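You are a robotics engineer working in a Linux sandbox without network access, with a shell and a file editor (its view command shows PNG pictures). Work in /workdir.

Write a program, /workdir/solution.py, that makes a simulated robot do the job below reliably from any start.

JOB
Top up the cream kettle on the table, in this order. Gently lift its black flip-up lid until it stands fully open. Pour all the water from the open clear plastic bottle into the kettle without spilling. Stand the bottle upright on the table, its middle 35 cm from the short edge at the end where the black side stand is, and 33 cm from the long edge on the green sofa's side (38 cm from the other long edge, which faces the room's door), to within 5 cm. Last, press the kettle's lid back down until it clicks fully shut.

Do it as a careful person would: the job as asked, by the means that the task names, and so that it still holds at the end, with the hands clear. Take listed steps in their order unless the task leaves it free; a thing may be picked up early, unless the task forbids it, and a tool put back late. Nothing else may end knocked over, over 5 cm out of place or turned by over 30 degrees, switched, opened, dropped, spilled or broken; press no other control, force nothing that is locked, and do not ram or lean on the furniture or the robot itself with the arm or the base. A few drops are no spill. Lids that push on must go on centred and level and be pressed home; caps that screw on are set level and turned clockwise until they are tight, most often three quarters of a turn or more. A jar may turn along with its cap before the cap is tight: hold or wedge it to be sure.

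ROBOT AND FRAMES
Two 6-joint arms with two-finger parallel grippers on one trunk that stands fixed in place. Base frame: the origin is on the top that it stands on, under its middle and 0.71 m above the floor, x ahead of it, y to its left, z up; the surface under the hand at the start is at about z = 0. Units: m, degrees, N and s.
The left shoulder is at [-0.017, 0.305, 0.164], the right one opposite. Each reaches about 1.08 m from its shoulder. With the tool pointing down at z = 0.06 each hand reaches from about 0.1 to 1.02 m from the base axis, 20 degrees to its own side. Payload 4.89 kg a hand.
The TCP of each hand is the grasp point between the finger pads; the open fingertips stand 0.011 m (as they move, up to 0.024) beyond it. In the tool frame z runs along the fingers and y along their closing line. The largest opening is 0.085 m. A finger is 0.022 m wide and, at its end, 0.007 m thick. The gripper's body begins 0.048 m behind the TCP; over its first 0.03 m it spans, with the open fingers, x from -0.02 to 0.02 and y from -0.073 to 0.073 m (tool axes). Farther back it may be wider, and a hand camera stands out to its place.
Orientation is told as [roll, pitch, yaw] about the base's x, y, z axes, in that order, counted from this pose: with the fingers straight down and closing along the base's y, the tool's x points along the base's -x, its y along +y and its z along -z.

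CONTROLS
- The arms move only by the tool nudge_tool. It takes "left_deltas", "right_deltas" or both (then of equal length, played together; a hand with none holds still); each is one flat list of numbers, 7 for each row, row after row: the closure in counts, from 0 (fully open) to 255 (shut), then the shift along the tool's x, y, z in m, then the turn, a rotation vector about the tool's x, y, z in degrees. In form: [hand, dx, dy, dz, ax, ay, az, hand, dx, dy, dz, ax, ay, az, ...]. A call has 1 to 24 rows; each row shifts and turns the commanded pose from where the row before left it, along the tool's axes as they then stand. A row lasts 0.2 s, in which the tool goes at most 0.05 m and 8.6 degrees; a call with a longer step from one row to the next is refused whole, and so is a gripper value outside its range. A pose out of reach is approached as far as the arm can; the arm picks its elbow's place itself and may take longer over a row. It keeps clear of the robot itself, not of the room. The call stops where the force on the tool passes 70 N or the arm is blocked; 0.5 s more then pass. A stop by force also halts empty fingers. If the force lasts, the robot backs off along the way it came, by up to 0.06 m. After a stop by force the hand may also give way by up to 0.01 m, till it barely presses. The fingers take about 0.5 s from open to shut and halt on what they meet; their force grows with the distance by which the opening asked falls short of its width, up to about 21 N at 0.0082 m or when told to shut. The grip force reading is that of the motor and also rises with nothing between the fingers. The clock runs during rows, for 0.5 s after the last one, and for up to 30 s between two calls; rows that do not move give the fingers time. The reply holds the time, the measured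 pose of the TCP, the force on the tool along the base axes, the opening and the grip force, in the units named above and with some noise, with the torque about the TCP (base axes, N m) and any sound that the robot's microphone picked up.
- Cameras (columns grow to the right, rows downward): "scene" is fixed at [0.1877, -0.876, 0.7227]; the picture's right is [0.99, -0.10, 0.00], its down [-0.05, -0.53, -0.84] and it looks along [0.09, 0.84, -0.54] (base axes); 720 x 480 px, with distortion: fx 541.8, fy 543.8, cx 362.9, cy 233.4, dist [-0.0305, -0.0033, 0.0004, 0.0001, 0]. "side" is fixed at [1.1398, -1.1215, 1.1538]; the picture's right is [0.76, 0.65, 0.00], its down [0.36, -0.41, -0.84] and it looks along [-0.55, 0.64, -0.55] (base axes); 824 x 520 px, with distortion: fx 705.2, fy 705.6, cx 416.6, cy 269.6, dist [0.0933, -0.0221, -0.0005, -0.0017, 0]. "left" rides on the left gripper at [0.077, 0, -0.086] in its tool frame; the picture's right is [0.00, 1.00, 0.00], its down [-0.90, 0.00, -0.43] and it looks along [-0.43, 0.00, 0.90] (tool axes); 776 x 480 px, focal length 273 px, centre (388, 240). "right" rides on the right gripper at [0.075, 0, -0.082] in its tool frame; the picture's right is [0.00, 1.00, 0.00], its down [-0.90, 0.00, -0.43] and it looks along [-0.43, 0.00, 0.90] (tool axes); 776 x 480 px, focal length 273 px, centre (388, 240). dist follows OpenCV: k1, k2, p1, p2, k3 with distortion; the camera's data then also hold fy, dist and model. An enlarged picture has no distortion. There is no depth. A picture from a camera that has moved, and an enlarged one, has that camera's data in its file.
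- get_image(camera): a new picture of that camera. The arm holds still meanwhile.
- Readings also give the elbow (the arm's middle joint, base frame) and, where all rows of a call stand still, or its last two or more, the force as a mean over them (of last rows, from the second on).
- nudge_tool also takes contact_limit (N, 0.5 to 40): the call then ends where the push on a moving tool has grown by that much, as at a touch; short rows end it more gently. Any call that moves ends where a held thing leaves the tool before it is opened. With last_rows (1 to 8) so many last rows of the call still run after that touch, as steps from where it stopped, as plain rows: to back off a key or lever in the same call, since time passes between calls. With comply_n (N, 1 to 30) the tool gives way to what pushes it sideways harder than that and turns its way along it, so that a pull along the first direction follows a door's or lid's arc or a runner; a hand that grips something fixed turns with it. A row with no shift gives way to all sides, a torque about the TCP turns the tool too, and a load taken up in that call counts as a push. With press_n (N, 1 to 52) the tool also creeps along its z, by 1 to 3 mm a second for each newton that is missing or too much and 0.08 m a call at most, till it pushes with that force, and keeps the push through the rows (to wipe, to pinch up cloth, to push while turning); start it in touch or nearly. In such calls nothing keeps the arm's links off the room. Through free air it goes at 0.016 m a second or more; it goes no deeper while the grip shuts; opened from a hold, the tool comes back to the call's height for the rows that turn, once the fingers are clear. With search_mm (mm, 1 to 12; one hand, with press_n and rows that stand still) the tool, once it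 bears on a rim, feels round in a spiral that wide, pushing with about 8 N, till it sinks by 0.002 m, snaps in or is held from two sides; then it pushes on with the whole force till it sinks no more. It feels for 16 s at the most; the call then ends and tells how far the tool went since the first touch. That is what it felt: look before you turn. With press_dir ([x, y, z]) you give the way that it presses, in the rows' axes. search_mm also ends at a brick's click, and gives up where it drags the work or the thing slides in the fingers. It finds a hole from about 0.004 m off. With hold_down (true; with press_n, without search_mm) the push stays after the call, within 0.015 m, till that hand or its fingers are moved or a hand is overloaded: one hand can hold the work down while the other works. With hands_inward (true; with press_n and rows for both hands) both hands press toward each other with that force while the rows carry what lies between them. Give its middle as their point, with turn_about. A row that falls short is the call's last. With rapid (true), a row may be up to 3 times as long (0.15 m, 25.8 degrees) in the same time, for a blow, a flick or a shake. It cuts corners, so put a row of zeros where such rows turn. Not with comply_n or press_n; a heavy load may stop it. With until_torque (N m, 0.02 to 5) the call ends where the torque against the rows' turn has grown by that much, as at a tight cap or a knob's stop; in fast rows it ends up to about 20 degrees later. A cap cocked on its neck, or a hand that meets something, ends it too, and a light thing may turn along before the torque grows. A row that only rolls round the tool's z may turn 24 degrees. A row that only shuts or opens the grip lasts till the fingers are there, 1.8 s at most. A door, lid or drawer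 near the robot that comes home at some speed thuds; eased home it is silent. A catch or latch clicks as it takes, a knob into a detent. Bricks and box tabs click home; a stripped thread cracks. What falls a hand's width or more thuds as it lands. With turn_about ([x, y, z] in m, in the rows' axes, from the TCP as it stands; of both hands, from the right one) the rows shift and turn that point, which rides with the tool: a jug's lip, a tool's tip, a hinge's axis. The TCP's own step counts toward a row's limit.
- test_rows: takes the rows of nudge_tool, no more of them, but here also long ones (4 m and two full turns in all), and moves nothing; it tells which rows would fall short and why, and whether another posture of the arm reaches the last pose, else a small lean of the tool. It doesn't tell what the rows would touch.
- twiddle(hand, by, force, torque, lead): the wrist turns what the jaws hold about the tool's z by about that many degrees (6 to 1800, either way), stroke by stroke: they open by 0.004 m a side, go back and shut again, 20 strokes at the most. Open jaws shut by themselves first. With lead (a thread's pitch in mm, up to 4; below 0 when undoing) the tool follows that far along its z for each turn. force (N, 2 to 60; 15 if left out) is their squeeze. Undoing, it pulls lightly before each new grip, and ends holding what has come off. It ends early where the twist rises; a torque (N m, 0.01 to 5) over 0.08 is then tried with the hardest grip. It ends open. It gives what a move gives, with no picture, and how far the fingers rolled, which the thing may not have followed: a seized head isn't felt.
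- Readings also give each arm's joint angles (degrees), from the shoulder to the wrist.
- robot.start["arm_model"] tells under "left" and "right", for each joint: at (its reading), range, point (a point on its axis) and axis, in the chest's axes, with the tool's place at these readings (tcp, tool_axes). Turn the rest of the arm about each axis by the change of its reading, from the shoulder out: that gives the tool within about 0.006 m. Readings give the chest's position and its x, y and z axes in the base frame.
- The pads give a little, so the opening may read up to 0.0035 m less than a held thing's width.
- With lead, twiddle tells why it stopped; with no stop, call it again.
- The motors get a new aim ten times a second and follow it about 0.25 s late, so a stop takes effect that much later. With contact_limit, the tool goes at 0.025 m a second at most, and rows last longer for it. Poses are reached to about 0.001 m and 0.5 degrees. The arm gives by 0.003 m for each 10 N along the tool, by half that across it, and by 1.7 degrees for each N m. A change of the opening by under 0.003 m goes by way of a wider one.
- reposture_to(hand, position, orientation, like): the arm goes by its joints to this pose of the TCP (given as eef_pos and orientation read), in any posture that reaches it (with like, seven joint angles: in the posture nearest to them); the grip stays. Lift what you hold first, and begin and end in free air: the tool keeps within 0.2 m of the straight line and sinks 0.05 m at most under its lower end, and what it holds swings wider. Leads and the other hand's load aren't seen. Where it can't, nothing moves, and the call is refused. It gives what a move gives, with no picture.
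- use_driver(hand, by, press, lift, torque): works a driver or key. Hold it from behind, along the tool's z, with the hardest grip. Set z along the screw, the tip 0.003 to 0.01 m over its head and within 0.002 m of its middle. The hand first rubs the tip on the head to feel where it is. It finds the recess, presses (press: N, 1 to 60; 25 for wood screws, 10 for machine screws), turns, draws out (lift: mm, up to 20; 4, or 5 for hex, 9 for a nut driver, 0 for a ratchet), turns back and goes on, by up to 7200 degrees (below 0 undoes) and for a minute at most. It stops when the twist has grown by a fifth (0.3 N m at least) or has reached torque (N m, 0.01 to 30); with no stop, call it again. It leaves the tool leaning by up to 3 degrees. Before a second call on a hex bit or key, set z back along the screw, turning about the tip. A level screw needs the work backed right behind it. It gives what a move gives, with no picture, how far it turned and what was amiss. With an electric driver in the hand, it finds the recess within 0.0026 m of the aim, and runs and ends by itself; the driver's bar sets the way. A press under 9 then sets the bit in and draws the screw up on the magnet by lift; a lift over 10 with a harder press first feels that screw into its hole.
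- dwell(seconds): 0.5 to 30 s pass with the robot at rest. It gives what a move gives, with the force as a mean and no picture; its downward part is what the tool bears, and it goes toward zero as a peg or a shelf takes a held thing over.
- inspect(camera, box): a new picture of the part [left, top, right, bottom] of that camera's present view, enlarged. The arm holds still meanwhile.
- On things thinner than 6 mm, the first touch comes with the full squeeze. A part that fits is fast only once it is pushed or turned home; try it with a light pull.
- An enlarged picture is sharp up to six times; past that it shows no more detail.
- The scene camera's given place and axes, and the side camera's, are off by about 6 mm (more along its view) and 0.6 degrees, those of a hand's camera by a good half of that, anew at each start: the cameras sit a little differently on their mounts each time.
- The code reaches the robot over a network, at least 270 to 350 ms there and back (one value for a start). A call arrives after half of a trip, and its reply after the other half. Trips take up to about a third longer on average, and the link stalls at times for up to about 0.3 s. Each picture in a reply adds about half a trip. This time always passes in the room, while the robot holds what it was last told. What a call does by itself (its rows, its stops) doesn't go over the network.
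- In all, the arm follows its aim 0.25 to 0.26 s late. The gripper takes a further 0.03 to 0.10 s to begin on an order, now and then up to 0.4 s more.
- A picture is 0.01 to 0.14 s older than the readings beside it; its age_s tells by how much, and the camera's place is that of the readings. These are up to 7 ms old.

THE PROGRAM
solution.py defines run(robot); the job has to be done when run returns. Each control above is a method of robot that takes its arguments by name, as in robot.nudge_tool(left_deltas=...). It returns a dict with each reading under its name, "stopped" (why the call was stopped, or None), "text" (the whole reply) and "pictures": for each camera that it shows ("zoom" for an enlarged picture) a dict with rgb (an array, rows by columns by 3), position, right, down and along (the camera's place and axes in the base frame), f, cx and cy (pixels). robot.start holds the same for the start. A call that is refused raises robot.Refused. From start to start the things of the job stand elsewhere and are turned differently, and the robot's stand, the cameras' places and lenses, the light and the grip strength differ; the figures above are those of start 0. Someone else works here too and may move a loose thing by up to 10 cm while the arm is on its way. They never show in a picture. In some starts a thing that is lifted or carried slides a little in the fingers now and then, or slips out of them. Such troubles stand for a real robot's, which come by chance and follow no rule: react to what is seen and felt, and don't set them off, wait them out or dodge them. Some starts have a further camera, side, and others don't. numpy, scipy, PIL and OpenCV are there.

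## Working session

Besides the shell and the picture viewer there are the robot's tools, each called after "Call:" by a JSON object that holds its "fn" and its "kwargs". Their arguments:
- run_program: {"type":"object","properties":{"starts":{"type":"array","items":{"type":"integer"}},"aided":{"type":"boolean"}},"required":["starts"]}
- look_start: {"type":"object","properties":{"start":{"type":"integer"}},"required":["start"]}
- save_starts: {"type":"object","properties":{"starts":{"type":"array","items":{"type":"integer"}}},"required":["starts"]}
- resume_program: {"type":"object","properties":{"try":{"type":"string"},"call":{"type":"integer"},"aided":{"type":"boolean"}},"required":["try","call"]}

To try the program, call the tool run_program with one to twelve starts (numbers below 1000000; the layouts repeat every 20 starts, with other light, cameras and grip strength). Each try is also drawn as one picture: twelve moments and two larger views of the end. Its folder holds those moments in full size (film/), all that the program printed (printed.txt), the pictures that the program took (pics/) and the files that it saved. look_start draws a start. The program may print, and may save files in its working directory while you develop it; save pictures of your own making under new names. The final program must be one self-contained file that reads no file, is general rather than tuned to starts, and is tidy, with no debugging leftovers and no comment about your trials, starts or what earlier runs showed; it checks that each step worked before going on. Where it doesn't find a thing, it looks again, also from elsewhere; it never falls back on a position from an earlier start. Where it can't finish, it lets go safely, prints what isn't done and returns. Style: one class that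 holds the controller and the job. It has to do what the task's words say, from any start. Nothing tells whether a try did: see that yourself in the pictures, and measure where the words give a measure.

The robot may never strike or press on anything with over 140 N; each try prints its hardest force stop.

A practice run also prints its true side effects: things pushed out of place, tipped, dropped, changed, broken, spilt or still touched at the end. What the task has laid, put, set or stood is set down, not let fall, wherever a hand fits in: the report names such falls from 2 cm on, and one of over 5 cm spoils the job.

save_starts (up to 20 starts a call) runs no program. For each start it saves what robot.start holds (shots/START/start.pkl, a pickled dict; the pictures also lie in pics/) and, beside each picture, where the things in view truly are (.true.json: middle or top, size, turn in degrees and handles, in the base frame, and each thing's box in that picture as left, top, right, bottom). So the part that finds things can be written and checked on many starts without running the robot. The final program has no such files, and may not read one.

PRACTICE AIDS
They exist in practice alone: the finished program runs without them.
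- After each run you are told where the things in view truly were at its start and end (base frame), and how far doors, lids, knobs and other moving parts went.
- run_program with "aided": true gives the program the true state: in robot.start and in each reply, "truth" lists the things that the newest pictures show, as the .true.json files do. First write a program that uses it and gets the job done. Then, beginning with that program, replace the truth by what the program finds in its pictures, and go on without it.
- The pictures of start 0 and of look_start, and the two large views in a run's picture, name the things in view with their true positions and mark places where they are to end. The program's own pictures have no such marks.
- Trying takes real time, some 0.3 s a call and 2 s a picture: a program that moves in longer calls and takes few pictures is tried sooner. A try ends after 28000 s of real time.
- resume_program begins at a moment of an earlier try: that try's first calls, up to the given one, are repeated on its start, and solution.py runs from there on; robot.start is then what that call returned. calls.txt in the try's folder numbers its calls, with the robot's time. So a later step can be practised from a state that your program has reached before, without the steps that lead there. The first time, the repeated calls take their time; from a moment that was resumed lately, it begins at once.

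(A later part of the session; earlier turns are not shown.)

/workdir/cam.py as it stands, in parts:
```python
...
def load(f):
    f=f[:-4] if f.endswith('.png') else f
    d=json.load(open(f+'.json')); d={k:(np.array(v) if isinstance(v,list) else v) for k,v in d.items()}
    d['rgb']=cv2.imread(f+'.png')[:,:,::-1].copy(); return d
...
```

View /workdir/v/a.jpg

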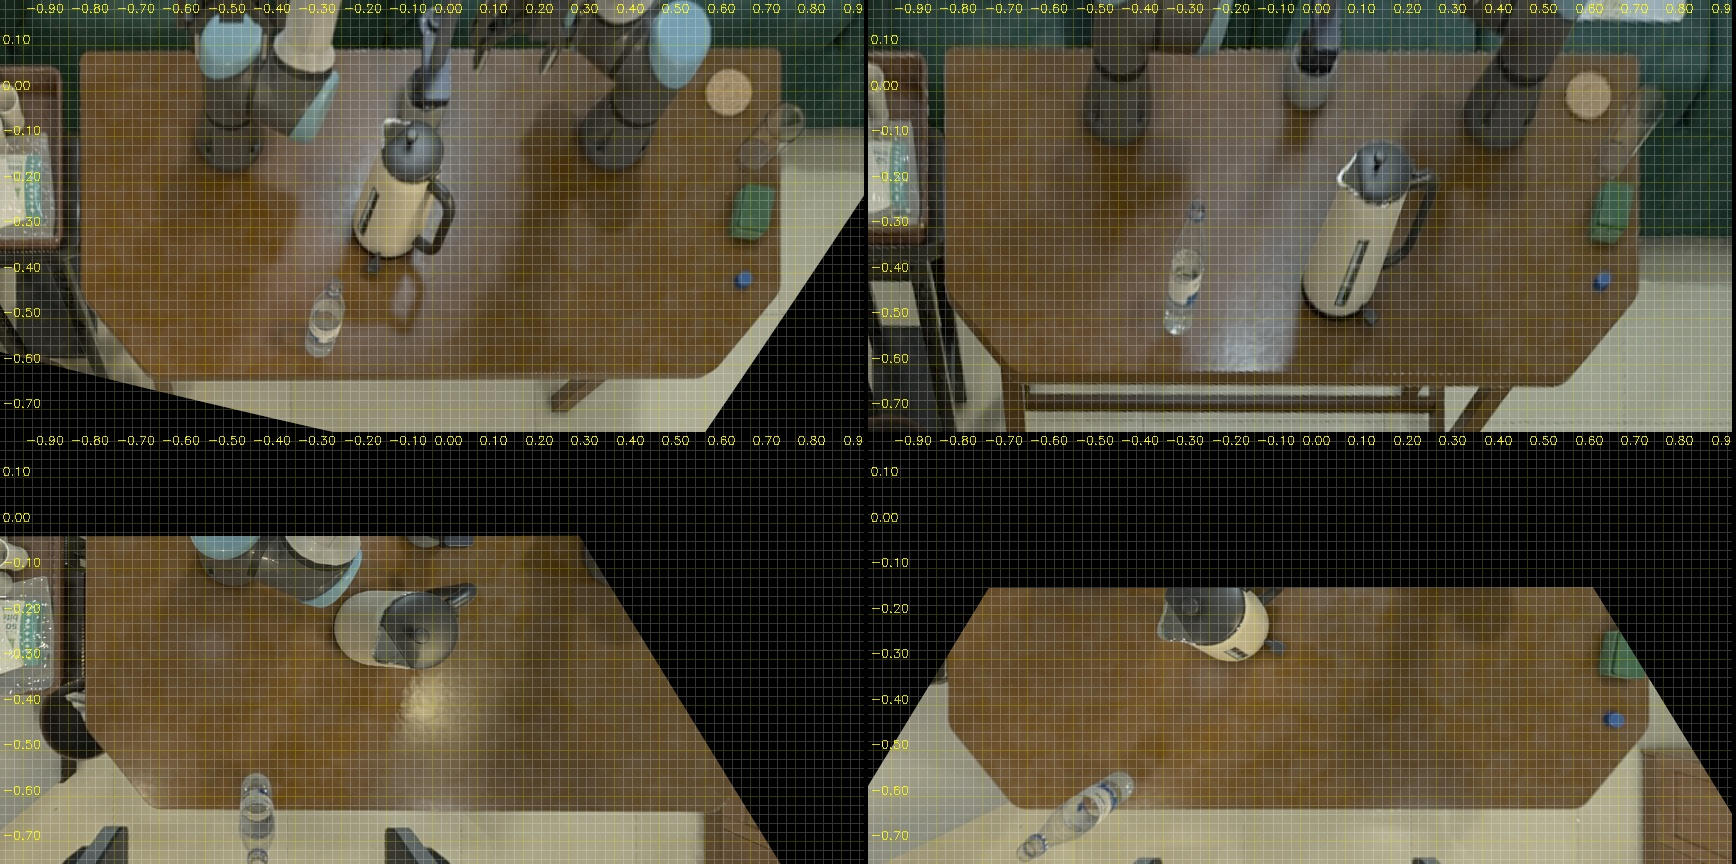

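View /workdir/runs/003_start1/film.png

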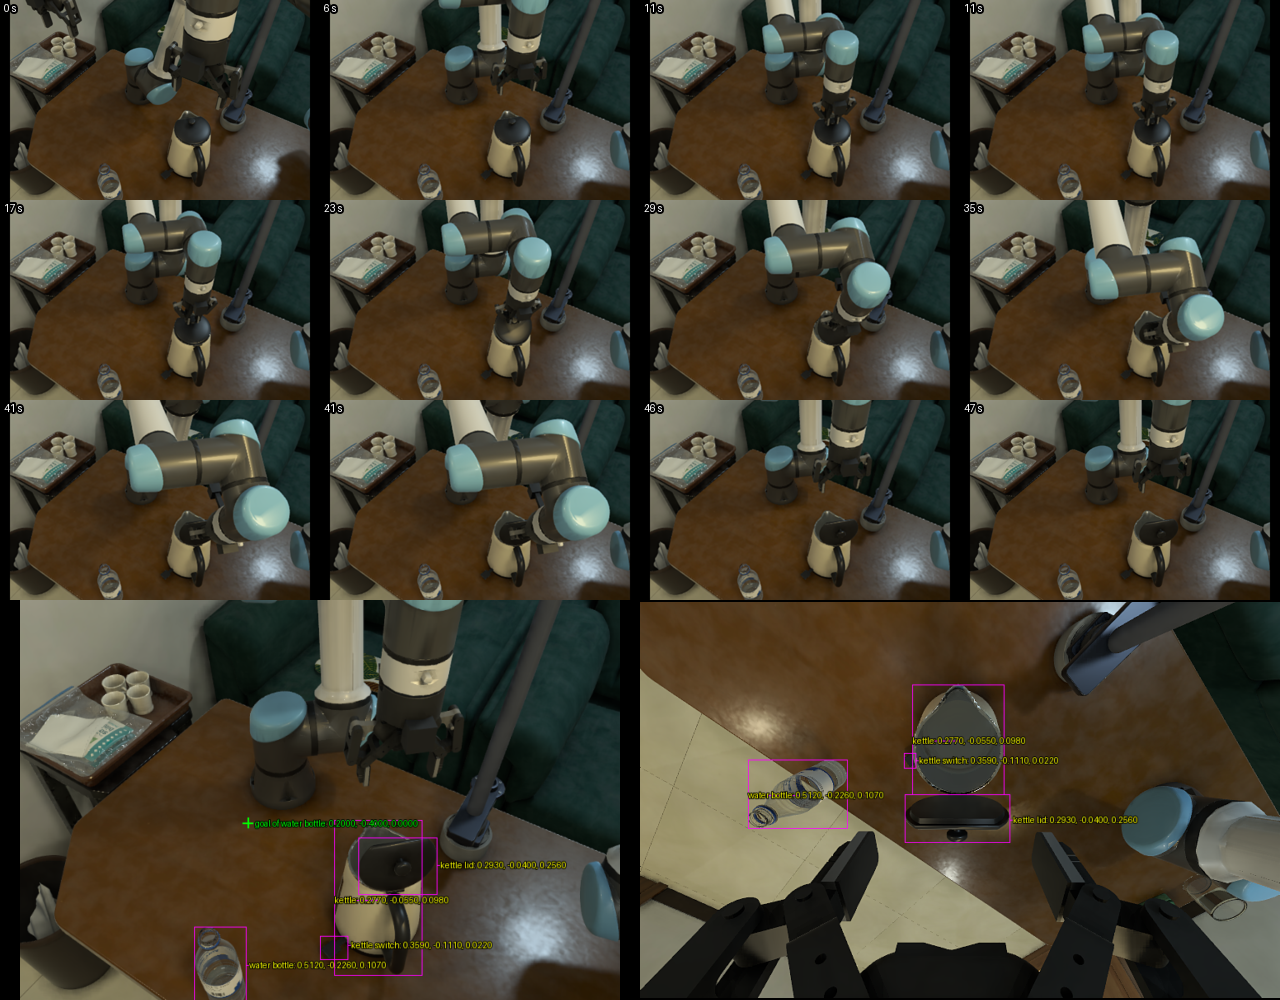

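```bash
cd /workdir
mkdir -p src; cat > src/p1_geom.py <<'E'
"""Top up the kettle: lift its lid, pour the bottle into it, stand the bottle at its place, shut the lid.

Lengths are in metres, angles in degrees, poses are 4 x 4 matrices in the base frame.
"""
import cv2
import numpy as np
from scipy.spatial.distance import cdist
from scipy.spatial.transform import Rotation

X, Y, Z = np.eye(3)

# The right arm; the left one is its mirror image.
OTHER = {'left': 'right', 'right': 'left'}
MIRROR = {'left': np.array([1., -1., 1.]), 'right': np.ones(3)}
ARM_BASE = np.array([0.06, -0.42, 0.164])
UPPER_ARM, FOREARM, WRIST_OFFSET, WRIST, TOOL = 0.425, 0.392, 0.134, 0.1, 0.242
JOINT_LOW = np.array([-100., -70., 16., -60., 20., -170.])
JOINT_HIGH = np.array([130., 100., 156., 265., 160., 170.])
JOINT_WEIGHT = np.array([1.0, 1.0, 0.8, 0.5, 0.4, 0.25])
FOLDED = np.array([-15., 48., 33., 90.])
HAND_DOWN = np.diag([-1., 1., -1., 1.])
HAND_CAMERA = np.array([0.077, 0., -0.086])
FULL_OPENING = 0.085
MARGIN = 0.02

# The kettle: origin under the middle of its lid, x toward its handle.
RIM_HEIGHT, LID_RADIUS, LID_CUT = 0.196, 0.058, -0.044
HINGE = np.array([0.058, 0., 0.199])
KNOB = np.array([-0.016, 0., 0.222])
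KNOB_WIDTH, KNOB_DEPTH = 0.024, 0.015
LID_OPEN = 82.

# The bottle: origin at the middle of its foot.
BOTTLE_HEIGHT, BOTTLE_RADIUS, MOUTH_RADIUS = 0.213, 0.032, 0.012
GRASP_HEIGHT, CARRY_HEIGHT = 0.1, 0.035

# The table: origin at the corner between the sofa's side and the side stand's end.
TABLE_OUTLINE = np.array([[0., 0.], [0.54, 0.], [0.71, 0.15], [0.71, 1.39], [0.54, 1.54], [0., 1.54]])
GOAL_ON_TABLE = np.array([0.33, 0.35, 0.])

# A pour: the bottle's tilt, its lip's distance before the kettle's middle, and the lip's height.
POUR = np.array([[0, 0.140, 0.270], [20, 0.095, 0.285], [40, 0.050, 0.288], [55, 0.024, 0.278],
                 [70, 0.020, 0.256], [80, 0.020, 0.243], [90, 0.020, 0.232], [105, 0.018, 0.222],
                 [120, 0.014, 0.218], [132, 0.010, 0.218]])


def shift(x=0., y=0., z=0.):
    """Poses that shift by these amounts; the arguments broadcast."""
    offset = np.stack(np.broadcast_arrays(x, y, z), -1)
    pose = np.tile(np.eye(4), offset.shape[:-1] + (1, 1))
    pose[..., :3, 3] = offset
    return pose


def spin(axis, degrees):
    """Poses that turn about an axis by these angles."""
    angle = np.radians(np.asarray(degrees, float))[..., None, None]
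    cross = np.cross(np.eye(3), axis)
    pose = np.tile(np.eye(4), angle.shape[:-2] + (1, 1))
    pose[..., :3, :3] += np.sin(angle) * cross + (1 - np.cos(angle)) * cross @ cross
    return pose


def standing(x, y, yaw=0.):
    """The pose of a thing that stands on the table."""
    return shift(x, y) @ spin(Z, yaw)


def apply(pose, points):
    """Points given in a pose's axes, in the base frame."""
    points = np.asarray(points, float)
    moved = np.atleast_2d(points) @ np.swapaxes(pose[..., :3, :3], -1, -2) + pose[..., None, :3, 3]
    return moved[..., 0, :] if points.ndim == 1 else moved


def unit(vectors):
    return vectors / np.maximum(np.linalg.norm(vectors, axis=-1, keepdims=True), 1e-12)


def wrap(degrees, low=-180.):
    return (degrees - low) % 360. + low


def combinations(*values):
    """Every combination of the values, as one flat array for each argument."""
    return [grid.ravel() for grid in np.meshgrid(*values, indexing='ij')]


def lid_pose(angle):
    """What opening the lid by this angle does to its points, in the kettle's axes."""
    return shift(*HINGE) @ spin(Y, angle) @ shift(*-HINGE)


def knob_grasp(angle, lean, roll):
    """The tool on the knob in the kettle's axes: closing along the hinge, leaning toward the handle."""
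    knob = np.moveaxis(apply(lid_pose(angle), KNOB), -1, 0)
    return shift(*knob) @ spin(Y, lean) @ HAND_DOWN @ spin(Z, roll) @ shift(z=-KNOB_DEPTH)


def bottle_grasp(slope):
    """The tool on the bottle in the bottle's axes: pointing along x and this much down, camera on top."""
    return shift(z=GRASP_HEIGHT) @ spin(Y, 90. + slope) @ spin(Z, 180.)


def pouring(tilt, twist):
    """The bottle's poses in a pour along +x over the origin, turned by twist about its own axis."""
    before, height = (np.interp(tilt, POUR[:, 0], column) for column in POUR.T[1:])
    return shift(-before, 0., height) @ spin(Y, tilt) @ shift(-MOUTH_RADIUS, 0., -BOTTLE_HEIGHT) @ spin(Z, twist)


def arm_chain(joints):
    """The right arm's elbow, forearm end, wrist centre, and the axes that the links lie along."""
    q = np.radians(joints)[..., None]
    out = np.cos(q[:, 0]) * X + np.sin(q[:, 0]) * Y
    across = np.cross(Z, out)
    forearm, hand = q[:, 1] + q[:, 2], q[:, 1] + q[:, 2] - q[:, 3]
    elbow = ARM_BASE + UPPER_ARM * (np.sin(q[:, 1]) * out + np.cos(q[:, 1]) * Z)
    end = elbow + FOREARM * (np.sin(forearm) * out + np.cos(forearm) * Z)
    link = np.cos(hand) * out - np.sin(hand) * Z
    tool_z = np.cos(q[:, 4]) * across - np.sin(q[:, 4]) * np.cross(link, across)
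    tool_x = -np.cos(q[:, 5]) * link - np.sin(q[:, 5]) * np.cross(tool_z, link)
    return elbow, end, end + WRIST_OFFSET * across + WRIST * link, across, link, tool_x, tool_z


def forward(hand, joints):
    """The tool's poses at these rows of joint angles."""
    _, _, wrist, _, _, tool_x, tool_z = (v * MIRROR[hand] for v in arm_chain(np.atleast_2d(joints)))
    pose = shift(*(wrist + TOOL * tool_z).T)
    pose[:, :3, :3] = np.stack([tool_x, np.cross(tool_z, tool_x), tool_z], -1)
    return pose


def inverse(hand, poses):
    """Joint angles for these tool poses, elbow up and wrist unflipped; NaN where there are none."""
    tool_x, tool_z, tip = (poses[..., :3, i] * MIRROR[hand] for i in (0, 2, 3))
    wrist = tip - TOOL * tool_z - ARM_BASE
    dot = lambda a, b: np.sum(a * b, -1)
    with np.errstate(invalid='ignore', divide='ignore'):
        q1 = np.arctan2(wrist[..., 1], wrist[..., 0]) - np.arcsin(WRIST_OFFSET / np.hypot(wrist[..., 0], wrist[..., 1]))
        out = np.cos(q1)[..., None] * X + np.sin(q1)[..., None] * Y
        q5 = np.arccos(dot(tool_z, np.cross(Z, out)))
        pitch = np.arctan2(-dot(tool_z, out), -tool_z[..., 2])
        link = np.cos(pitch)[..., None] * out - np.sin(pitch)[..., None] * Z
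        reach, height = dot(wrist - WRIST * link, out), (wrist - WRIST * link)[..., 2]
        q3 = np.arccos((reach ** 2 + height ** 2 - UPPER_ARM ** 2 - FOREARM ** 2) / (2 * UPPER_ARM * FOREARM))
        q2 = np.arctan2(reach, height) - np.arctan2(FOREARM * np.sin(q3), UPPER_ARM + FOREARM * np.cos(q3))
        q6 = np.arctan2(-dot(tool_x, np.cross(tool_z, link)), -dot(tool_x, link))
        joints = np.degrees(np.stack([q1, q2, q3, q2 + q3 - pitch, q5, q6], -1))
        joints = wrap(joints, (JOINT_LOW + JOINT_HIGH) / 2 - 180.)
        joints[~np.all((joints >= JOINT_LOW) & (joints <= JOINT_HIGH), -1)] = np.nan
    return joints


def arm_balls(hand, joints, opening, load=None):
    """Balls that wrap the arm: centres for each row of joint angles, radii, and the part each belongs to.

    load is the pose of a held bottle in the tool's axes.
    """
    joints = np.atleast_2d(joints)
    elbow, end, wrist, across, link, _, tool_z = arm_chain(joints)
    base, up = np.broadcast_to(ARM_BASE, elbow.shape), np.broadcast_to(Z, elbow.shape)
    links = [('base', base, up, (-0.13, -0.06, 0.01), 0.06),
             ('shoulder', base, across, (0.06, 0.11, 0.155), 0.05),
             ('upper', base + 0.138 * across, elbow - base, np.linspace(0.12, 0.9, 8), 0.047),
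             ('elbow', elbow, across, (0.01, 0.08, 0.15), 0.064),
             ('forearm', elbow + 0.007 * across, end - elbow, np.linspace(0.17, 0.9, 8), 0.045),
             ('wrist 1', end, across, (-0.012, 0.04, 0.09), 0.046),
             ('wrist 2', wrist, link, (-0.115, -0.06), 0.046),
             ('wrist 3', wrist, tool_z, (-0.015, 0.03, 0.075), 0.046)]
    balls = [(part, (origin + along * way) * MIRROR[hand], radius)
             for part, origin, way, places, radius in links for along in places]
    on_tool = [('hand', (0., 0., -0.125), 0.044), ('hand', (0., 0., -0.085), 0.042),
               ('hand', (0.08, 0., -0.095), 0.026), ('hand', (0.05, 0., -0.11), 0.015),
               ('hand', (-0.04, 0., -0.093), 0.028)]
    for side in (-1, 1):
        on_tool += [('hand', (0., side * 0.052, -0.078), 0.022), ('hand', (0., side * (0.014 + opening / 2), -0.04), 0.022),
                    ('hand', (0., side * (0.005 + opening / 2), -0.012), 0.014),
                    ('hand', (0., side * (0.004 + opening / 2), 0.008), 0.014)]
    if load is not None:
        on_tool += [('load', apply(load, height * Z), radius) for height, radius in
                    ((0.025, 0.035), (0.06, 0.034), (0.09, 0.034), (0.12, 0.033), (0.15, 0.027), (0.175, 0.019), (0.2, 0.016))]
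    tool = forward(hand, joints)
    balls += [(part, apply(tool, point), radius) for part, point, radius in on_tool]
    parts, centres, radii = zip(*balls)
    return np.stack(centres, 1), np.array(radii), np.array(parts)


def cylinder_distance(points, start, end, radius):
    """How far the points lie outside a cylinder."""
    start, end = np.asarray(start), np.asarray(end)
    length = np.linalg.norm(end - start)
    offset = points - (start + end) / 2
    along = offset @ ((end - start) / length)
    radial = np.sqrt(np.maximum(np.einsum('...i,...i', offset, offset) - along ** 2, 0.)) - radius
    axial = np.abs(along) - length / 2
    return np.hypot(np.maximum(radial, 0.), np.maximum(axial, 0.)) + np.minimum(np.maximum(radial, axial), 0.)


def find_route(start, goal, low, high, weight, is_free, rng):
    """Corners of a free path between two states, by growing a random tree from each; None if none is found."""
    def free_share(a, b):
        shares = np.linspace(0., 1., int(np.linalg.norm((b - a) * weight) / 1.5) + 2)
        blocked = np.flatnonzero(~is_free(a + shares[:, None] * (b - a)))
        return 1. if not len(blocked) else shares[max(blocked[0] - 2, 0)]

    def grow(tree, toward):
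        nearest = min(tree, key=lambda path: np.linalg.norm((path[-1] - toward) * weight))
        share = free_share(nearest[-1], toward)
        if share > 0:
            tree.append(nearest + [nearest[-1] + share * (toward - nearest[-1])])
        return share

    if free_share(start, goal) == 1:
        return [start, goal]
    trees = [[start]], [[goal]]
    for attempt in range(600):
        own, far = trees[attempt % 2], trees[1 - attempt % 2]
        anchor = own[rng.integers(len(own))][-1]
        if grow(own, np.clip(anchor + rng.normal(size=len(start)) * 18. / weight, low, high)) > 0 and grow(far, own[-1][-1]) == 1:
            break
    else:
        return None
    path = trees[0][-1] + trees[1][-1][-2::-1]
    while True:
        cuts = [(i, j) for i in range(len(path)) for j in range(len(path) - 1, i + 1, -1)]
        cut = next(((i, j) for i, j in cuts if free_share(path[i], path[j]) == 1), None)
        if cut is None:
            return path
        path = path[:cut[0] + 1] + path[cut[1]:]


def eased_rows(poses, step, turn):
    """Rows of shifts and turns that lead through the poses, in calls that start and end softly."""
    def difference(a, b):
        relative = np.linalg.inv(a) @ b
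        return relative[:, :3, 3], Rotation.from_matrix(relative[:, :3, :3]).as_rotvec(degrees=True)

    shifts, turns = difference(poses[:-1], poses[1:])
    effort = np.maximum(np.linalg.norm(shifts, axis=1) / step, np.linalg.norm(turns, axis=1) / turn) + 1e-6
    marks = np.concatenate([[0.], np.cumsum(effort)])
    calls = int(marks[-1] / 20) + 1
    count = int(marks[-1] / calls) + 4
    speeds = np.minimum(1., np.minimum(np.arange(1, count + 1), np.arange(count, 0, -1)) / 3)
    stops = np.concatenate([[0.], np.cumsum(np.tile(speeds, calls))])
    place = np.interp(stops / stops[-1] * marks[-1], marks, np.arange(len(poses)))
    index = np.minimum(place.astype(int), len(poses) - 2)
    share = (place - index)[:, None]
    between = shift(*(share * shifts[index]).T)
    between[:, :3, :3] = Rotation.from_rotvec(share * turns[index], degrees=True).as_matrix()
    samples = poses[index] @ between
    return np.split(np.hstack(difference(samples[:-1], samples[1:])), calls)
E
cat > src/p3_class.py <<'E'


class KettleJob:
    """Drives the two arms, keeps what is known of the room, and does the job."""

    def __init__(self, robot):
        self.robot = robot
        self.state = robot.start
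        self.rng = np.random.default_rng(0)
        self.opening = {hand: FULL_OPENING for hand in OTHER}
        self.load = {hand: None for hand in OTHER}
        self.aim = {}
        self.sounds = []
        self.table = self.kettle = self.bottle = None
        self.lid = 0.

    # ---- Readings and moves

    def pose(self, hand):
        pose = shift(*self.state[hand + '_eef_pos'])
        pose[:3, :3] = Rotation.from_euler('xyz', self.state[hand + '_orientation'], degrees=True).as_matrix()
        return pose @ HAND_DOWN

    def joints(self, hand):
        return np.delete(self.state[hand + '_joint angles'], 2)

    def nudge(self, hand, rows, **options):
        """Plays rows of shifts and turns with the present grip; tells whether the call was stopped."""
        closure = round(255 * (1 - self.opening[hand] / FULL_OPENING))
        flat = [float(value) for row in rows for value in (closure, *row)]
        self.state = self.robot.nudge_tool(**{hand + '_deltas': flat}, **options)
        self.sounds += [line for line in self.state['text'].lower().splitlines() if 'sound' in line]
        return bool(self.state['stopped'])

    def grip(self, hand, opening):
        """Asks for this opening and gives the width that the fingers come to."""
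        self.opening[hand] = opening
        self.nudge(hand, np.zeros((3, 6)))
        return self.state[hand + '_width']

    def glide(self, hand, poses, step=0.03, turn=6., touching=False, **options):
        """Leads the tool through the poses; tells whether it was stopped on the way.

        While it touches something the arm gives a little, so the way then starts at the last aim.
        """
        start = self.aim[hand] if touching else self.pose(hand)
        poses = np.concatenate([[start], np.reshape(poses, (-1, 4, 4))])
        for rows in eased_rows(poses, step, turn):
            if self.nudge(hand, rows, **options):
                self.aim[hand] = self.pose(hand)
                return True
        self.aim[hand] = poses[-1]
        return False

    def move(self, hand, poses, **options):
        """A glide through free air, which has to arrive."""
        if self.glide(hand, poses, **options):
            raise RuntimeError(f'the {hand} hand was stopped: {self.state["stopped"]}')
        if np.linalg.norm((self.pose(hand) - self.aim[hand])[:3, 3]) > 0.015:
            raise RuntimeError(f'the {hand} hand did not arrive')

    def settle(self, hand):
        """Takes out what the last move left of a difference from its aim."""
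        self.move(hand, self.aim[hand])

    def force(self, hand, seconds=1.):
        """The mean force on the resting tool."""
        self.state = self.robot.dwell(seconds=seconds)
        return np.array(self.state[hand + '_mean force'])

    # ---- Keeping clear

    def obstacles(self):
        """Cylinders round the things that are known, by name."""
        things = {'mast': [((-0.02, -0.015, 0.), (-0.02, -0.015, 0.1), 0.075),
                           ((-0.03, -0.015, 0.1), (-0.2, -0.015, 0.85), 0.022),
                           ((-0.16, -0.015, 0.76), (-0.16, -0.015, 0.95), 0.1)]}
        if self.kettle is not None:
            kettle = standing(*self.kettle)
            lid = kettle @ lid_pose(self.lid)
            body = [((0, 0, 0), (0, 0, 0.07), 0.078), ((0, 0, 0.07), (0, 0, 0.135), 0.071),
                    ((0, 0, 0.135), (0, 0, RIM_HEIGHT), 0.063), ((-0.057, 0, 0.165), (-0.057, 0, RIM_HEIGHT), 0.026),
                    ((0.12, 0, 0.03), (0.12, 0, 0.19), 0.016), ((0.06, 0, 0.18), (0.12, 0, 0.18), 0.014),
                    ((0.07, 0, 0.045), (0.12, 0, 0.045), 0.014), ((0.045, -0.082, 0), (0.045, -0.082, 0.035), 0.025)]
            top = [((0, 0, 0.192), (0, 0, 0.208), LID_RADIUS), ((KNOB[0], 0, 0.208), (KNOB[0], 0, 0.229), 0.013)]
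            things['kettle'] = [(apply(kettle, a), apply(kettle, b), radius) for a, b, radius in body]
            things['lid'] = [(apply(lid, a), apply(lid, b), radius) for a, b, radius in top]
        if self.bottle is not None:
            things['bottle'] = [((*self.bottle, 0.), (*self.bottle, 0.15), BOTTLE_RADIUS + 0.002),
                                ((*self.bottle, 0.15), (*self.bottle, BOTTLE_HEIGHT), 0.024)]
        if self.table is not None:
            table = standing(*self.table)
            things['sundries'] = [(apply(table, (0., y, 0.04)), apply(table, (0.55, y, 0.04)), 0.1) for y in (-0.12, -0.26, 1.46)]
        return things

    def clearance(self, hand, joints, touch=(), load=None, other=None, opening=FULL_OPENING):
        """The least gap round the arm for each row of joint angles; -1 where a row is out of reach.

        touch names what the hand itself may come near; other are postures of the other arm, if not its present one.
        """
        joints = np.asarray(joints)
        gaps = np.full(joints.shape[:-1], -1.)
        valid = ~np.isnan(joints[..., 0])
        far = OTHER[hand]
        far_centres, far_radii, _ = arm_balls(far, self.joints(far) if other is None else other, FULL_OPENING, self.load[far])
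        far_radii = np.tile(far_radii, len(far_centres))
        things = self.obstacles()
        if load is not None:
            things.pop('bottle', None)
        found = []
        for chunk in np.array_split(joints[valid], valid.sum() * len(far_centres) // 1500 + 1):
            centres, radii, parts = arm_balls(hand, chunk, opening, load)
            among = lambda *names: np.isin(parts, names)
            gap = np.where(among('base', 'load'), 1., centres[..., 2])
            for name, cylinders in things.items():
                checked = ~among('base', 'hand') if name in touch else ~among('base')
                for cylinder in cylinders:
                    gap = np.where(checked, np.minimum(gap, cylinder_distance(centres, *cylinder)), gap)
            to_other = cdist(centres.reshape(-1, 3), far_centres.reshape(-1, 3)) - far_radii - 0.02
            least = (np.minimum(gap, to_other.min(1).reshape(gap.shape)) - radii).min(1)
            for outer, inner in ((among('wrist 2', 'wrist 3', 'hand', 'load'), among('base', 'shoulder', 'upper')),
                                 (among('hand', 'load'), among('elbow', 'forearm', 'wrist 1'))):
                apart = np.linalg.norm(centres[:, outer, None] - centres[:, None, inner], axis=-1)
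                least = np.minimum(least, (apart - radii[outer, None] - radii[inner]).min((1, 2)))
            _, _, wrist, across, *_ = arm_chain(chunk)
            ahead = np.sum((wrist - ARM_BASE) * np.cross(across, Z), -1)
            found.append(np.minimum(least, ahead - 0.07))
        gaps[valid] = np.concatenate(found)
        return gaps

    def judge(self, hand, poses, **options):
        """Joint angles and least gap for each row of poses; a row that the arm can't run smoothly gets -1."""
        joints = inverse(hand, poses)
        joints[~(np.abs(np.diff(joints, axis=-2)) < 70.).all((-1, -2))] = np.nan
        return joints, self.clearance(hand, joints, **options).min(-1)

    def folded(self, hand):
        """The posture that keeps an arm high and out of the way without swinging its shoulder."""
        joints = self.joints(hand)
        return np.array([joints[0], *FOLDED, np.clip(joints[5], -160., 160.)])

    def route(self, hand, goal):
        """Corners of a free way for the empty hand, in joint angles, or None."""
        start = self.joints(hand)
        margin = min(MARGIN + 0.005, self.clearance(hand, [start, goal]).min() - 0.002)
        return find_route(start, goal, JOINT_LOW, JOINT_HIGH, JOINT_WEIGHT,
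                          lambda joints: self.clearance(hand, joints) > margin, self.rng)

    def travel(self, hand, goals):
        """Takes the empty hand to the first of these postures that it finds a way to; gives its index or None."""
        for index, goal in enumerate(np.atleast_2d(goals)[:4]):
            corners = self.route(hand, goal)
            if corners is not None:
                for start, end in zip(corners, corners[1:]):
                    if np.abs(end - start).max() > 0.5:
                        self.move(hand, forward(hand, np.linspace(start, end, 60))[1:], step=0.04, turn=7.5)
                return index
        return None

    def fold(self, hand):
        if self.travel(hand, self.folded(hand)) is None:
            raise RuntimeError(f'no free way to fold the {hand} arm')

    def carry(self, hand, goal):
        """Carries the upright bottle to a pose, low where the way is free; tells whether it found a way."""
        grasp = np.linalg.inv(self.load[hand])
        tool = lambda states: shift(*states.T[:3]) @ spin(Z, states.T[3]) @ grasp

        def gaps(states):
            joints = inverse(hand, tool(states))
            joints[1:][~(np.abs(np.diff(joints, axis=0)) < 20.).all(1)] = np.nan
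            return self.clearance(hand, joints, load=self.load[hand])

        ends = [np.array([*pose[:3, 3], wrap(np.degrees(np.arctan2(pose[1, 0], pose[0, 0])), 0.)])
                for pose in (self.pose(hand) @ self.load[hand], goal)]
        margin = min(MARGIN + 0.005, *(gaps(end[None])[0] - 0.002 for end in ends))
        if margin < 0:
            return False
        corners = find_route(*ends, np.array([0.1, -0.65, CARRY_HEIGHT, 0.]), np.array([0.62, 0.5, 0.3, 360.]),
                             np.array([150., 150., 300., 0.4]), lambda states: gaps(states) > margin, self.rng)
        for start, end in zip(corners or [], (corners or [])[1:]):
            self.move(hand, tool(np.linspace(start, end, 40)), step=0.022, turn=5.)
        return corners is not None

    # ---- Choosing how to reach

    def effort(self, hand, joints):
        """How far these postures are from the arm's present one."""
        return np.nan_to_num(np.linalg.norm((joints - self.joints(hand)) * JOINT_WEIGHT, axis=-1), nan=1e3)

    def viewpoints(self, hand, target, distances, slants, other=None):
        """Postures from which the hand's camera has a free view of a point, the handiest first."""
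        distance, slant, side, roll = combinations(distances, slants, np.arange(0, 360, 30), np.arange(0, 360, 30))
        poses = (shift(*target) @ spin(Z, side) @ spin(Y, slant) @ shift(z=distance) @ HAND_DOWN @ spin(Z, roll)
                 @ spin(Y, 12.) @ shift(*-HAND_CAMERA))
        joints = inverse(hand, poses)
        gaps = self.clearance(hand, joints, other=other)
        far = OTHER[hand]
        centres, radii, parts = arm_balls(far, self.joints(far) if other is None else other, FULL_OPENING, self.load[far])
        centres, radii = centres[:, parts != 'load'].reshape(-1, 3), np.tile(radii[parts != 'load'], len(centres))
        sight = np.asarray(target) + np.linspace(0.2, 1., 12)[:, None, None] * (apply(poses, HAND_CAMERA) - target)
        view = (cdist(sight.reshape(-1, 3), centres) - radii).min(1).reshape(12, -1).min(0)
        cost = self.effort(hand, joints) + 0.5 * np.abs(slant - slants[0]) + 200 * np.abs(distance - distances[0]) \
            - 1500 * np.minimum(gaps, 0.04) - 1500 * np.minimum(view, 0.06)
        return joints[[i for i in np.argsort(cost) if gaps[i] > MARGIN and view[i] > 0.01]]

    def plan_lid(self, shutting):
        """Ways to swing the lid by its knob, the best first: hand, leans at shut and at open, and roll."""
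        angles = np.array([0., 0., 20., 40., 60., LID_OPEN, LID_OPEN])
        backs = shift(z=[-0.09, 0., 0., 0., 0., 0., -0.07])
        ways = []
        for hand in OTHER:
            for rank, leans in enumerate(((0., 45.), (0., 30.), (15., 50.), (-15., 20.), (0., 15.), (-25., 10.))):
                for roll in (0., 180.):
                    poses = standing(*self.kettle) @ knob_grasp(angles, np.interp(angles, (0., LID_OPEN), leans), roll) @ backs
                    joints, gap = self.judge(hand, poses, touch=('lid', 'kettle'), other=self.folded(OTHER[hand]), opening=0.05)
                    if gap > MARGIN / 2:
                        first = joints[-1 if shutting else 0]
                        ways.append((25 * rank + 0.2 * self.effort(hand, first) - 4000 * min(gap, 0.035), hand, leans, roll))
        return [way[1:] for way in sorted(ways)]

    def plan_stand(self, hand, place, grasp):
        """Headings from which a hand can take or leave the bottle at a place, with postures and gaps."""
        headings = np.arange(0., 360., 7.5)
        tool = (standing(*place, headings) @ grasp)[:, None]
        other = self.folded(OTHER[hand])
        kept, self.bottle = self.bottle, place
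        joints, empty = self.judge(hand, tool @ shift(z=[-0.12, -0.06, 0.]), touch=('bottle',), other=other)
        self.bottle = kept
        lifted = shift(z=[0., CARRY_HEIGHT]) @ tool
        _, laden = self.judge(hand, lifted, load=np.linalg.inv(grasp), other=other, opening=2 * BOTTLE_RADIUS)
        return headings, joints, np.minimum(empty, laden + 0.008)

    def pour_frame(self, heading):
        """The frame of a pour along a heading, over the part of the kettle's mouth that the lid leaves free."""
        return standing(*apply(standing(*self.kettle), (-0.005, 0., 0.))[:2], heading)

    def plan_pour(self, hand, grasp):
        """Ways to pour with a grasp, the best first: cost, heading and twist."""
        heading, twist = combinations(np.arange(0., 360., 15.), [-120, -105, -90, -75, -60, -45, 45, 60, 75, 90, 105, 120])
        poses = self.pour_frame(heading)[:, None] @ pouring(POUR[:, 0], twist[:, None]) @ grasp
        joints, gaps = self.judge(hand, poses, load=np.linalg.inv(grasp), other=self.folded(OTHER[hand]), opening=2 * BOTTLE_RADIUS)
        bend = np.nan_to_num(np.minimum(joints[..., 2], joints[..., 4])).min(-1)
        cost = 0.5 * np.abs(np.abs(twist) - 90) - 3000 * np.minimum(gaps, 0.018) - 1.5 * np.minimum(bend, 40.) \
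            + 0.1 * np.abs(wrap(heading + twist - 180.))
        return [(cost[i], heading[i], twist[i]) for i in np.argsort(cost) if gaps[i] > MARGIN / 2]

    def best_stands(self, hand, place, grasp):
        """Ways to take or leave the bottle at a place, the best first: cost, heading and first posture."""
        headings, joints, gaps = self.plan_stand(hand, place, grasp)
        bend = np.nan_to_num(np.minimum(joints[..., 2], joints[..., 4])).min(-1)
        cost = -2000 * np.minimum(gaps, 0.04) - np.minimum(bend, 45.) + 0.1 * np.abs(headings - 180.)
        return [(cost[i], headings[i], joints[i, 0]) for i in np.argsort(cost) if gaps[i] > 0.6 * MARGIN]

    def goal(self):
        return apply(standing(*self.table), GOAL_ON_TABLE)[:2]

    def plan_bottle(self):
        """Hands and grasps that serve to take the bottle, pour it and stand it at the goal, the best first."""
        ways = []
        for hand in OTHER:
            for slope in (8., 20., 30.):
                grasp = bottle_grasp(slope)
                steps = [self.best_stands(hand, self.bottle, grasp), self.best_stands(hand, self.goal(), grasp)]
                steps.append(all(steps) and self.plan_pour(hand, grasp))
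                if all(steps):
                    ways.append((sum(step[0][0] for step in steps) + 1.5 * slope, hand, slope))
        return [way[1:] for way in sorted(ways)]
E
cat > truth.py <<'E'
import pickle, json, glob, numpy as np
TABLE={0:(0.148,0.02),11:(0.148,0.07),13:(0.148,-0.03),18:(0.148,-0.03)}
def layout(i):
    T={}
    for f in glob.glob(f'/workdir/shots/{i%20}/pics/*.true.json'):
        for t in json.load(open(f))['things']: T[t['name']]=t
    top=T['table']['top'][:2] if 'table' in T else TABLE[i%20]
    return (*T['kettle lid']['centre'][:2],T['kettle']['yaw']), tuple(T['water bottle']['centre'][:2]), (top[0]-0.228,top[1]-0.77,0.)
def start(i): return pickle.load(open(f'/workdir/shots/{i}/start.pkl','rb'))
E
cat > t.py <<'E'
import time, types
from truth import *
exec(open('src/p1_geom.py').read()+open('src/p3_class.py').read())
for i in range(20):
    j=KettleJob(types.SimpleNamespace(start=start(i))); j.kettle,j.bottle,j.table=layout(i); t=time.time()
    for h in OTHER: assert np.abs(inverse(h,j.pose(h))-j.joints(h)).max()<0.5
    g0=[round(float(j.clearance(h,[j.joints(h),j.folded(h)]).min()),3) for h in OTHER]
    L=j.plan_lid(False); j.lid=82; B=j.plan_bottle()
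    print(i,g0,'lid',len(L),L[:1],'bottle',[(h[0],int(s)) for h,s in B],round(time.time()-t,1),end=' ')
    if B:
        h,s=B[0]; g=bottle_grasp(s); print([(len(w),np.round(w[0][:2]).tolist()) for w in(j.best_stands(h,j.bottle,g),j.best_stands(h,j.goal(),g))],len(j.plan_pour(h,g)),np.round(j.plan_pour(h,g)[0]))
    else: print([[len(w) for w in (j.best_stands(h,j.bottle,g),j.best_stands(h,j.goal(),g),j.plan_pour(h,g))] for h in OTHER for g in [bottle_grasp(8),bottle_grasp(30)]])
E
python3 t.py
```

```text
0 [0.07, 0.069] lid 18 [('left', (0.0, 45.0), 0.0)] bottle [('r', 8), ('r', 20), ('r', 30), ('l', 20)] 1.5 [(27, [-125.0, 180.0]), (17, [-125.0, 180.0])] 3 [-102.  285.  -90.]
1 [0.07, 0.068] lid 16 [('left', (0.0, 45.0), 0.0)] bottle [('r', 8), ('r', 20)] 1.0 [(12, [-122.0, 150.0]), (12, [-125.0, 180.0])] 2 [-82.  15. -90.]
2 [0.031, 0.07] lid 24 [('left', (0.0, 45.0), 180.0)] bottle [] 1.5 [[4, 0, 0], [13, 8, 0], [11, 20, 0], [33, 21, 0]]
3 [0.07, 0.031] lid 20 [('left', (0.0, 45.0), 180.0)] bottle [] 1.7 [[1, 0, 0], [12, 5, 0], [7, 6, 0], [11, 6, 0]]
4 [0.07, 0.07] lid 23 [('left', (0.0, 45.0), 0.0)] bottle [('l', 30)] 2.0 [(20, [-124.0, 188.0]), (6, [-125.0, 180.0])] 1 [-75. 300.  45.]
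5 [0.07, 0.069] lid 18 [('left', (0.0, 45.0), 180.0)] bottle [('r', 8), ('r', 20), ('r', 30), ('l', 20), ('l', 30)] 2.1 [(10, [-120.0, 128.0]), (15, [-125.0, 180.0])] 15 [-96.  90.  60.]
6 [0.07, 0.021] lid 12 [('right', (0.0, 45.0), 0.0)] bottle [('r', 30)] 2.1 [(20, [-108.0, 142.0]), (18, [-120.0, 128.0])] 1 [-69.  30. -60.]
7 [0.07, 0.027] lid 24 [('left', (0.0, 45.0), 180.0)] bottle [('r', 8)] 1.9 [(7, [-90.0, 128.0]), (12, [-122.0, 210.0])] 3 [-97. 120.  90.]
8 [0.07, 0.045] lid 12 [('right', (0.0, 45.0), 180.0)] bottle [('r', 8), ('r', 20), ('r', 30), ('l', 30), ('l', 20)] 1.6 [(17, [-120.0, 135.0]), (17, [-122.0, 150.0])] 44 [-114.  270.  -90.]
9 [0.07, 0.07] lid 24 [('left', (0.0, 45.0), 0.0)] bottle [('r', 8), ('r', 30), ('r', 20), ('l', 20), ('l', 30)] 2.4 [(11, [-123.0, 158.0]), (18, [-125.0, 180.0])] 1 [-104.  315.  -90.]
10 [0.07, 0.07] lid 16 [('left', (0.0, 45.0), 0.0)] bottle [('r', 8), ('r', 20), ('r', 30), ('l', 30), ('l', 20)] 2.2 [(13, [-123.0, 165.0]), (17, [-125.0, 180.0])] 5 [-106.   75.   90.]
11 [0.07, 0.07] lid 22 [('left', (0.0, 45.0), 0.0)] bottle [('r', 8), ('r', 30), ('l', 30)] 2.2 [(9, [-122.0, 150.0]), (15, [-125.0, 180.0])] 1 [-88. 330. -90.]
12 [0.07, 0.07] lid 16 [('left', (0.0, 45.0), 180.0)] bottle [] 1.0 [[0, 0, 1], [0, 9, 0], [7, 16, 0], [33, 18, 0]]
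13 [0.046, 0.046] lid 18 [('right', (0.0, 45.0), 180.0)] bottle [('r', 8), ('r', 20), ('r', 30), ('l', 30), ('l', 20)] 2.4 [(22, [-120.0, 135.0]), (18, [-125.0, 180.0])] 31 [-111.  285.  -90.]
14 [0.07, 0.07] lid 18 [('left', (0.0, 45.0), 180.0)] bottle [('r', 8), ('r', 20), ('r', 30), ('l', 30), ('l', 20)] 1.7 [(16, [-122.0, 150.0]), (18, [-125.0, 180.0])] 16 [-90.  75.  60.]
15 [0.07, 0.016] lid 12 [('right', (0.0, 45.0), 180.0)] bottle [('l', 8), ('l', 20), ('l', 30), ('r', 30), ('r', 8), ('r', 20)] 1.8 [(5, [-116.0, 210.0]), (1, [-87.0, 202.0])] 19 [-112.  255.  -90.]
16 [0.07, 0.07] lid 12 [('right', (0.0, 45.0), 180.0)] bottle [('r', 8), ('r', 20), ('r', 30), ('l', 20), ('l', 30)] 2.2 [(19, [-125.0, 180.0]), (14, [-125.0, 180.0])] 21 [-112.  285.  -90.]
17 [0.07, 0.07] lid 16 [('right', (0.0, 45.0), 180.0)] bottle [('r', 8), ('r', 20), ('r', 30), ('l', 20), ('l', 30)] 2.5 [(6, [-119.0, 135.0]), (15, [-125.0, 180.0])] 17 [-107.  330.  -90.]
18 [0.07, 0.07] lid 14 [('right', (0.0, 45.0), 180.0)] bottle [('r', 8), ('r', 20), ('r', 30), ('l', 20), ('l', 30)] 2.1 [(7, [-120.0, 128.0]), (18, [-125.0, 180.0])] 19 [-112.  285.  -90.]
19 [0.07, 0.067] lid 18 [('left', (0.0, 45.0), 0.0)] bottle [('r', 8), ('r', 20), ('r', 30)] 1.1 [(26, [-125.0, 180.0]), (15, [-125.0, 180.0])] 4 [-99.  75.  90.]
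```

```bash
cd /workdir; cat > why.py <<'E'
def why(j,hand,poses,load=None,opening=0.064,touch=()):
    Q=inverse(hand,poses)
    if np.isnan(Q).any(): return 'ik%d'%np.flatnonzero(np.isnan(Q[:,0]))[0]
    if np.abs(np.diff(Q,axis=0)).max()>70: return 'jump'
    c,r,p=arm_balls(hand,Q,opening,load); best=(9,)
    for n,cs in j.obstacles().items():
        if n=='bottle' and load is not None: continue
        for k,cy in enumerate(cs):
            d=cylinder_distance(c,*cy)-r; d[:,p=='base']=1
            if n in touch: d[:,p=='hand']=1
            a,b=np.unravel_index(d.argmin(),d.shape); best=min(best,(d[a,b],f'{p[b][:2]}{b}/{n[0]}{k}@{a}'))
    g=j.clearance(hand,Q,load=load,other=j.folded(OTHER[hand]),opening=opening,touch=touch).min()
    if g>0.01: return 'OK%d'%(g*1000)
    return (best[1] if best[0]<g+1e-4 else 'self')+':%d'%(g*1000)
E
cat > t.py <<'E'
import time, types,sys
from truth import *
exec(open('src/p1_geom.py').read()+open('src/p3_class.py').read()+open('why.py').read())
for i in (2,3):
    j=KettleJob(types.SimpleNamespace(start=start(i))); j.kettle,j.bottle,j.table=layout(i); j.lid=82; print(i,j.kettle)
    g=bottle_grasp(8)
    for hd in range(0,360,30):
        print(hd,*[why(j,'right',j.pour_frame(hd)@pouring(POUR[:,0],tw)@g,np.linalg.inv(g)).ljust(16) for tw in(-120,-90,-60,-30,0,30,60,90,120)])
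E
python3 t.py
```

```text
2 (0.118, 0.125, 23.0)
0 self:-102        ik9              self:-102        self:-86         fo20/m1@0:-50    ik0              ik0              ik0              ik1             
30 self:-92         self:-101        self:-92         self:-61         ik0              ik0              ik0              ik1              ik0             
60 self:-68         self:-53         ik0              ik0              ik0              ik0              ik0              lo46/m0@0:-52    lo46/m0@0:-52   
90 self:-73         ik0              wr31/m1@4:-52    ik0              ik0              ik0              ha35/l0@7:-29    ha35/l0@8:-24    ha35/l0@3:-31   
120 ik0              ik0              ik0              ik0              ik0              ha35/l0@7:-28    ha35/l1@8:-35    ha35/l0@9:-7     ha35/l0@5:-20   
150 ik0              ik0              lo49/l0@9:-24    ik0              self:-25         self:-37         ha35/l0@9:-30    lo49/l0@9:-24    ha33/k4@3:-51   
180 ik0              lo50/l0@8:-32    ik0              lo50/l0@8:-32    lo50/l0@8:-32    self:-96         self:-47         ik7              ik6             
210 ik0              ik0              lo49/l1@9:-29    lo49/l1@9:-29    ik0              ik0              ik0              ik6              ik5             
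240 ik0              ik0              lo49/l0@9:-35    ik0              ik0              ik0              ik0              ik5              ik0             
270 ik0              self:-89         ik0              ik0              ik0              ik0              self:-95         ik0              ik3             
300 ik7              self:-85         ik0              ik0              ik0              self:-73         ik0              self:-73         ik0             
330 ik6              ik0              ik0              ik0              self:-40         ik0              ik0              ik0              ik0             
3 (0.184, -0.188, 69.0)
0 ha35/l0@3:-33    ha35/l0@8:-24    wr31/m1@1:-55    ha35/l0@9:-33    self:-14         ik0              ik0              ik0              ik0             
30 wr28/m1@8:-35    wr30/m1@1:-44    ha35/l0@9:-32    ha35/l0@9:-33    ik0              ik0              ik0              ik0              ik4             
60 wr25/l0@2:-36    self:-30         self:-30         ik0              ik0              ik0              self:-72         self:-68         self:-58        
90 ik0              ik0              ik0              ik0              ik2              self:-67         sh5/k3@0:-24     sh5/k3@0:6       self:-18        
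120 ik0              ik0              ik0              ik3              sh5/k3@3:-23     ha35/l0@9:-33    ha35/l0@8:-31    ha35/l0@9:-16    ha35/l0@3:-14   
150 ik0              ik0              ik5              ik7              sh5/k3@0:-1      ha35/l0@9:-29    ha35/l1@9:-35    ha35/l0@6:-16    ha35/l0@4:-28   
180 ik0              sh5/k3@0:-24     ik9              ik8              lo49/l0@9:-8     ha35/l0@7:-29    ha35/l1@7:-32    ha35/l1@4:-14    wr32/k4@2:-34   
210 ik0              lo49/l0@9:-35    lo49/l0@9:-35    ik9              lo49/l0@9:-35    lo49/l0@9:-35    lo49/l0@9:-35    lo49/l0@9:-35    ik0             
240 lo50/l0@9:-29    lo50/l0@9:-29    lo50/l0@9:-29    lo50/l0@9:-29    lo50/l0@9:-29    lo50/l0@9:-29    ik9              ik0              ik0             
270 lo50/l0@8:-32    lo50/l0@8:-32    lo50/l0@8:-32    lo50/l0@8:-32    lo50/l0@8:-32    lo50/l0@8:-32    lo50/l0@8:-32    ik0              ik0             
300 ha33/k4@1:-49    lo49/l0@9:-26    ha35/l0@8:-28    ha35/l0@7:-27    lo49/l0@9:-26    ik8              ik0              ik3              ik0             
330 wr32/k4@2:-22    ha35/l0@9:-7     ha35/l1@8:-32    ha33/m1@0:-30    wr26/m1@0:-48    ik7              ik0              ik0              ik0             
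```

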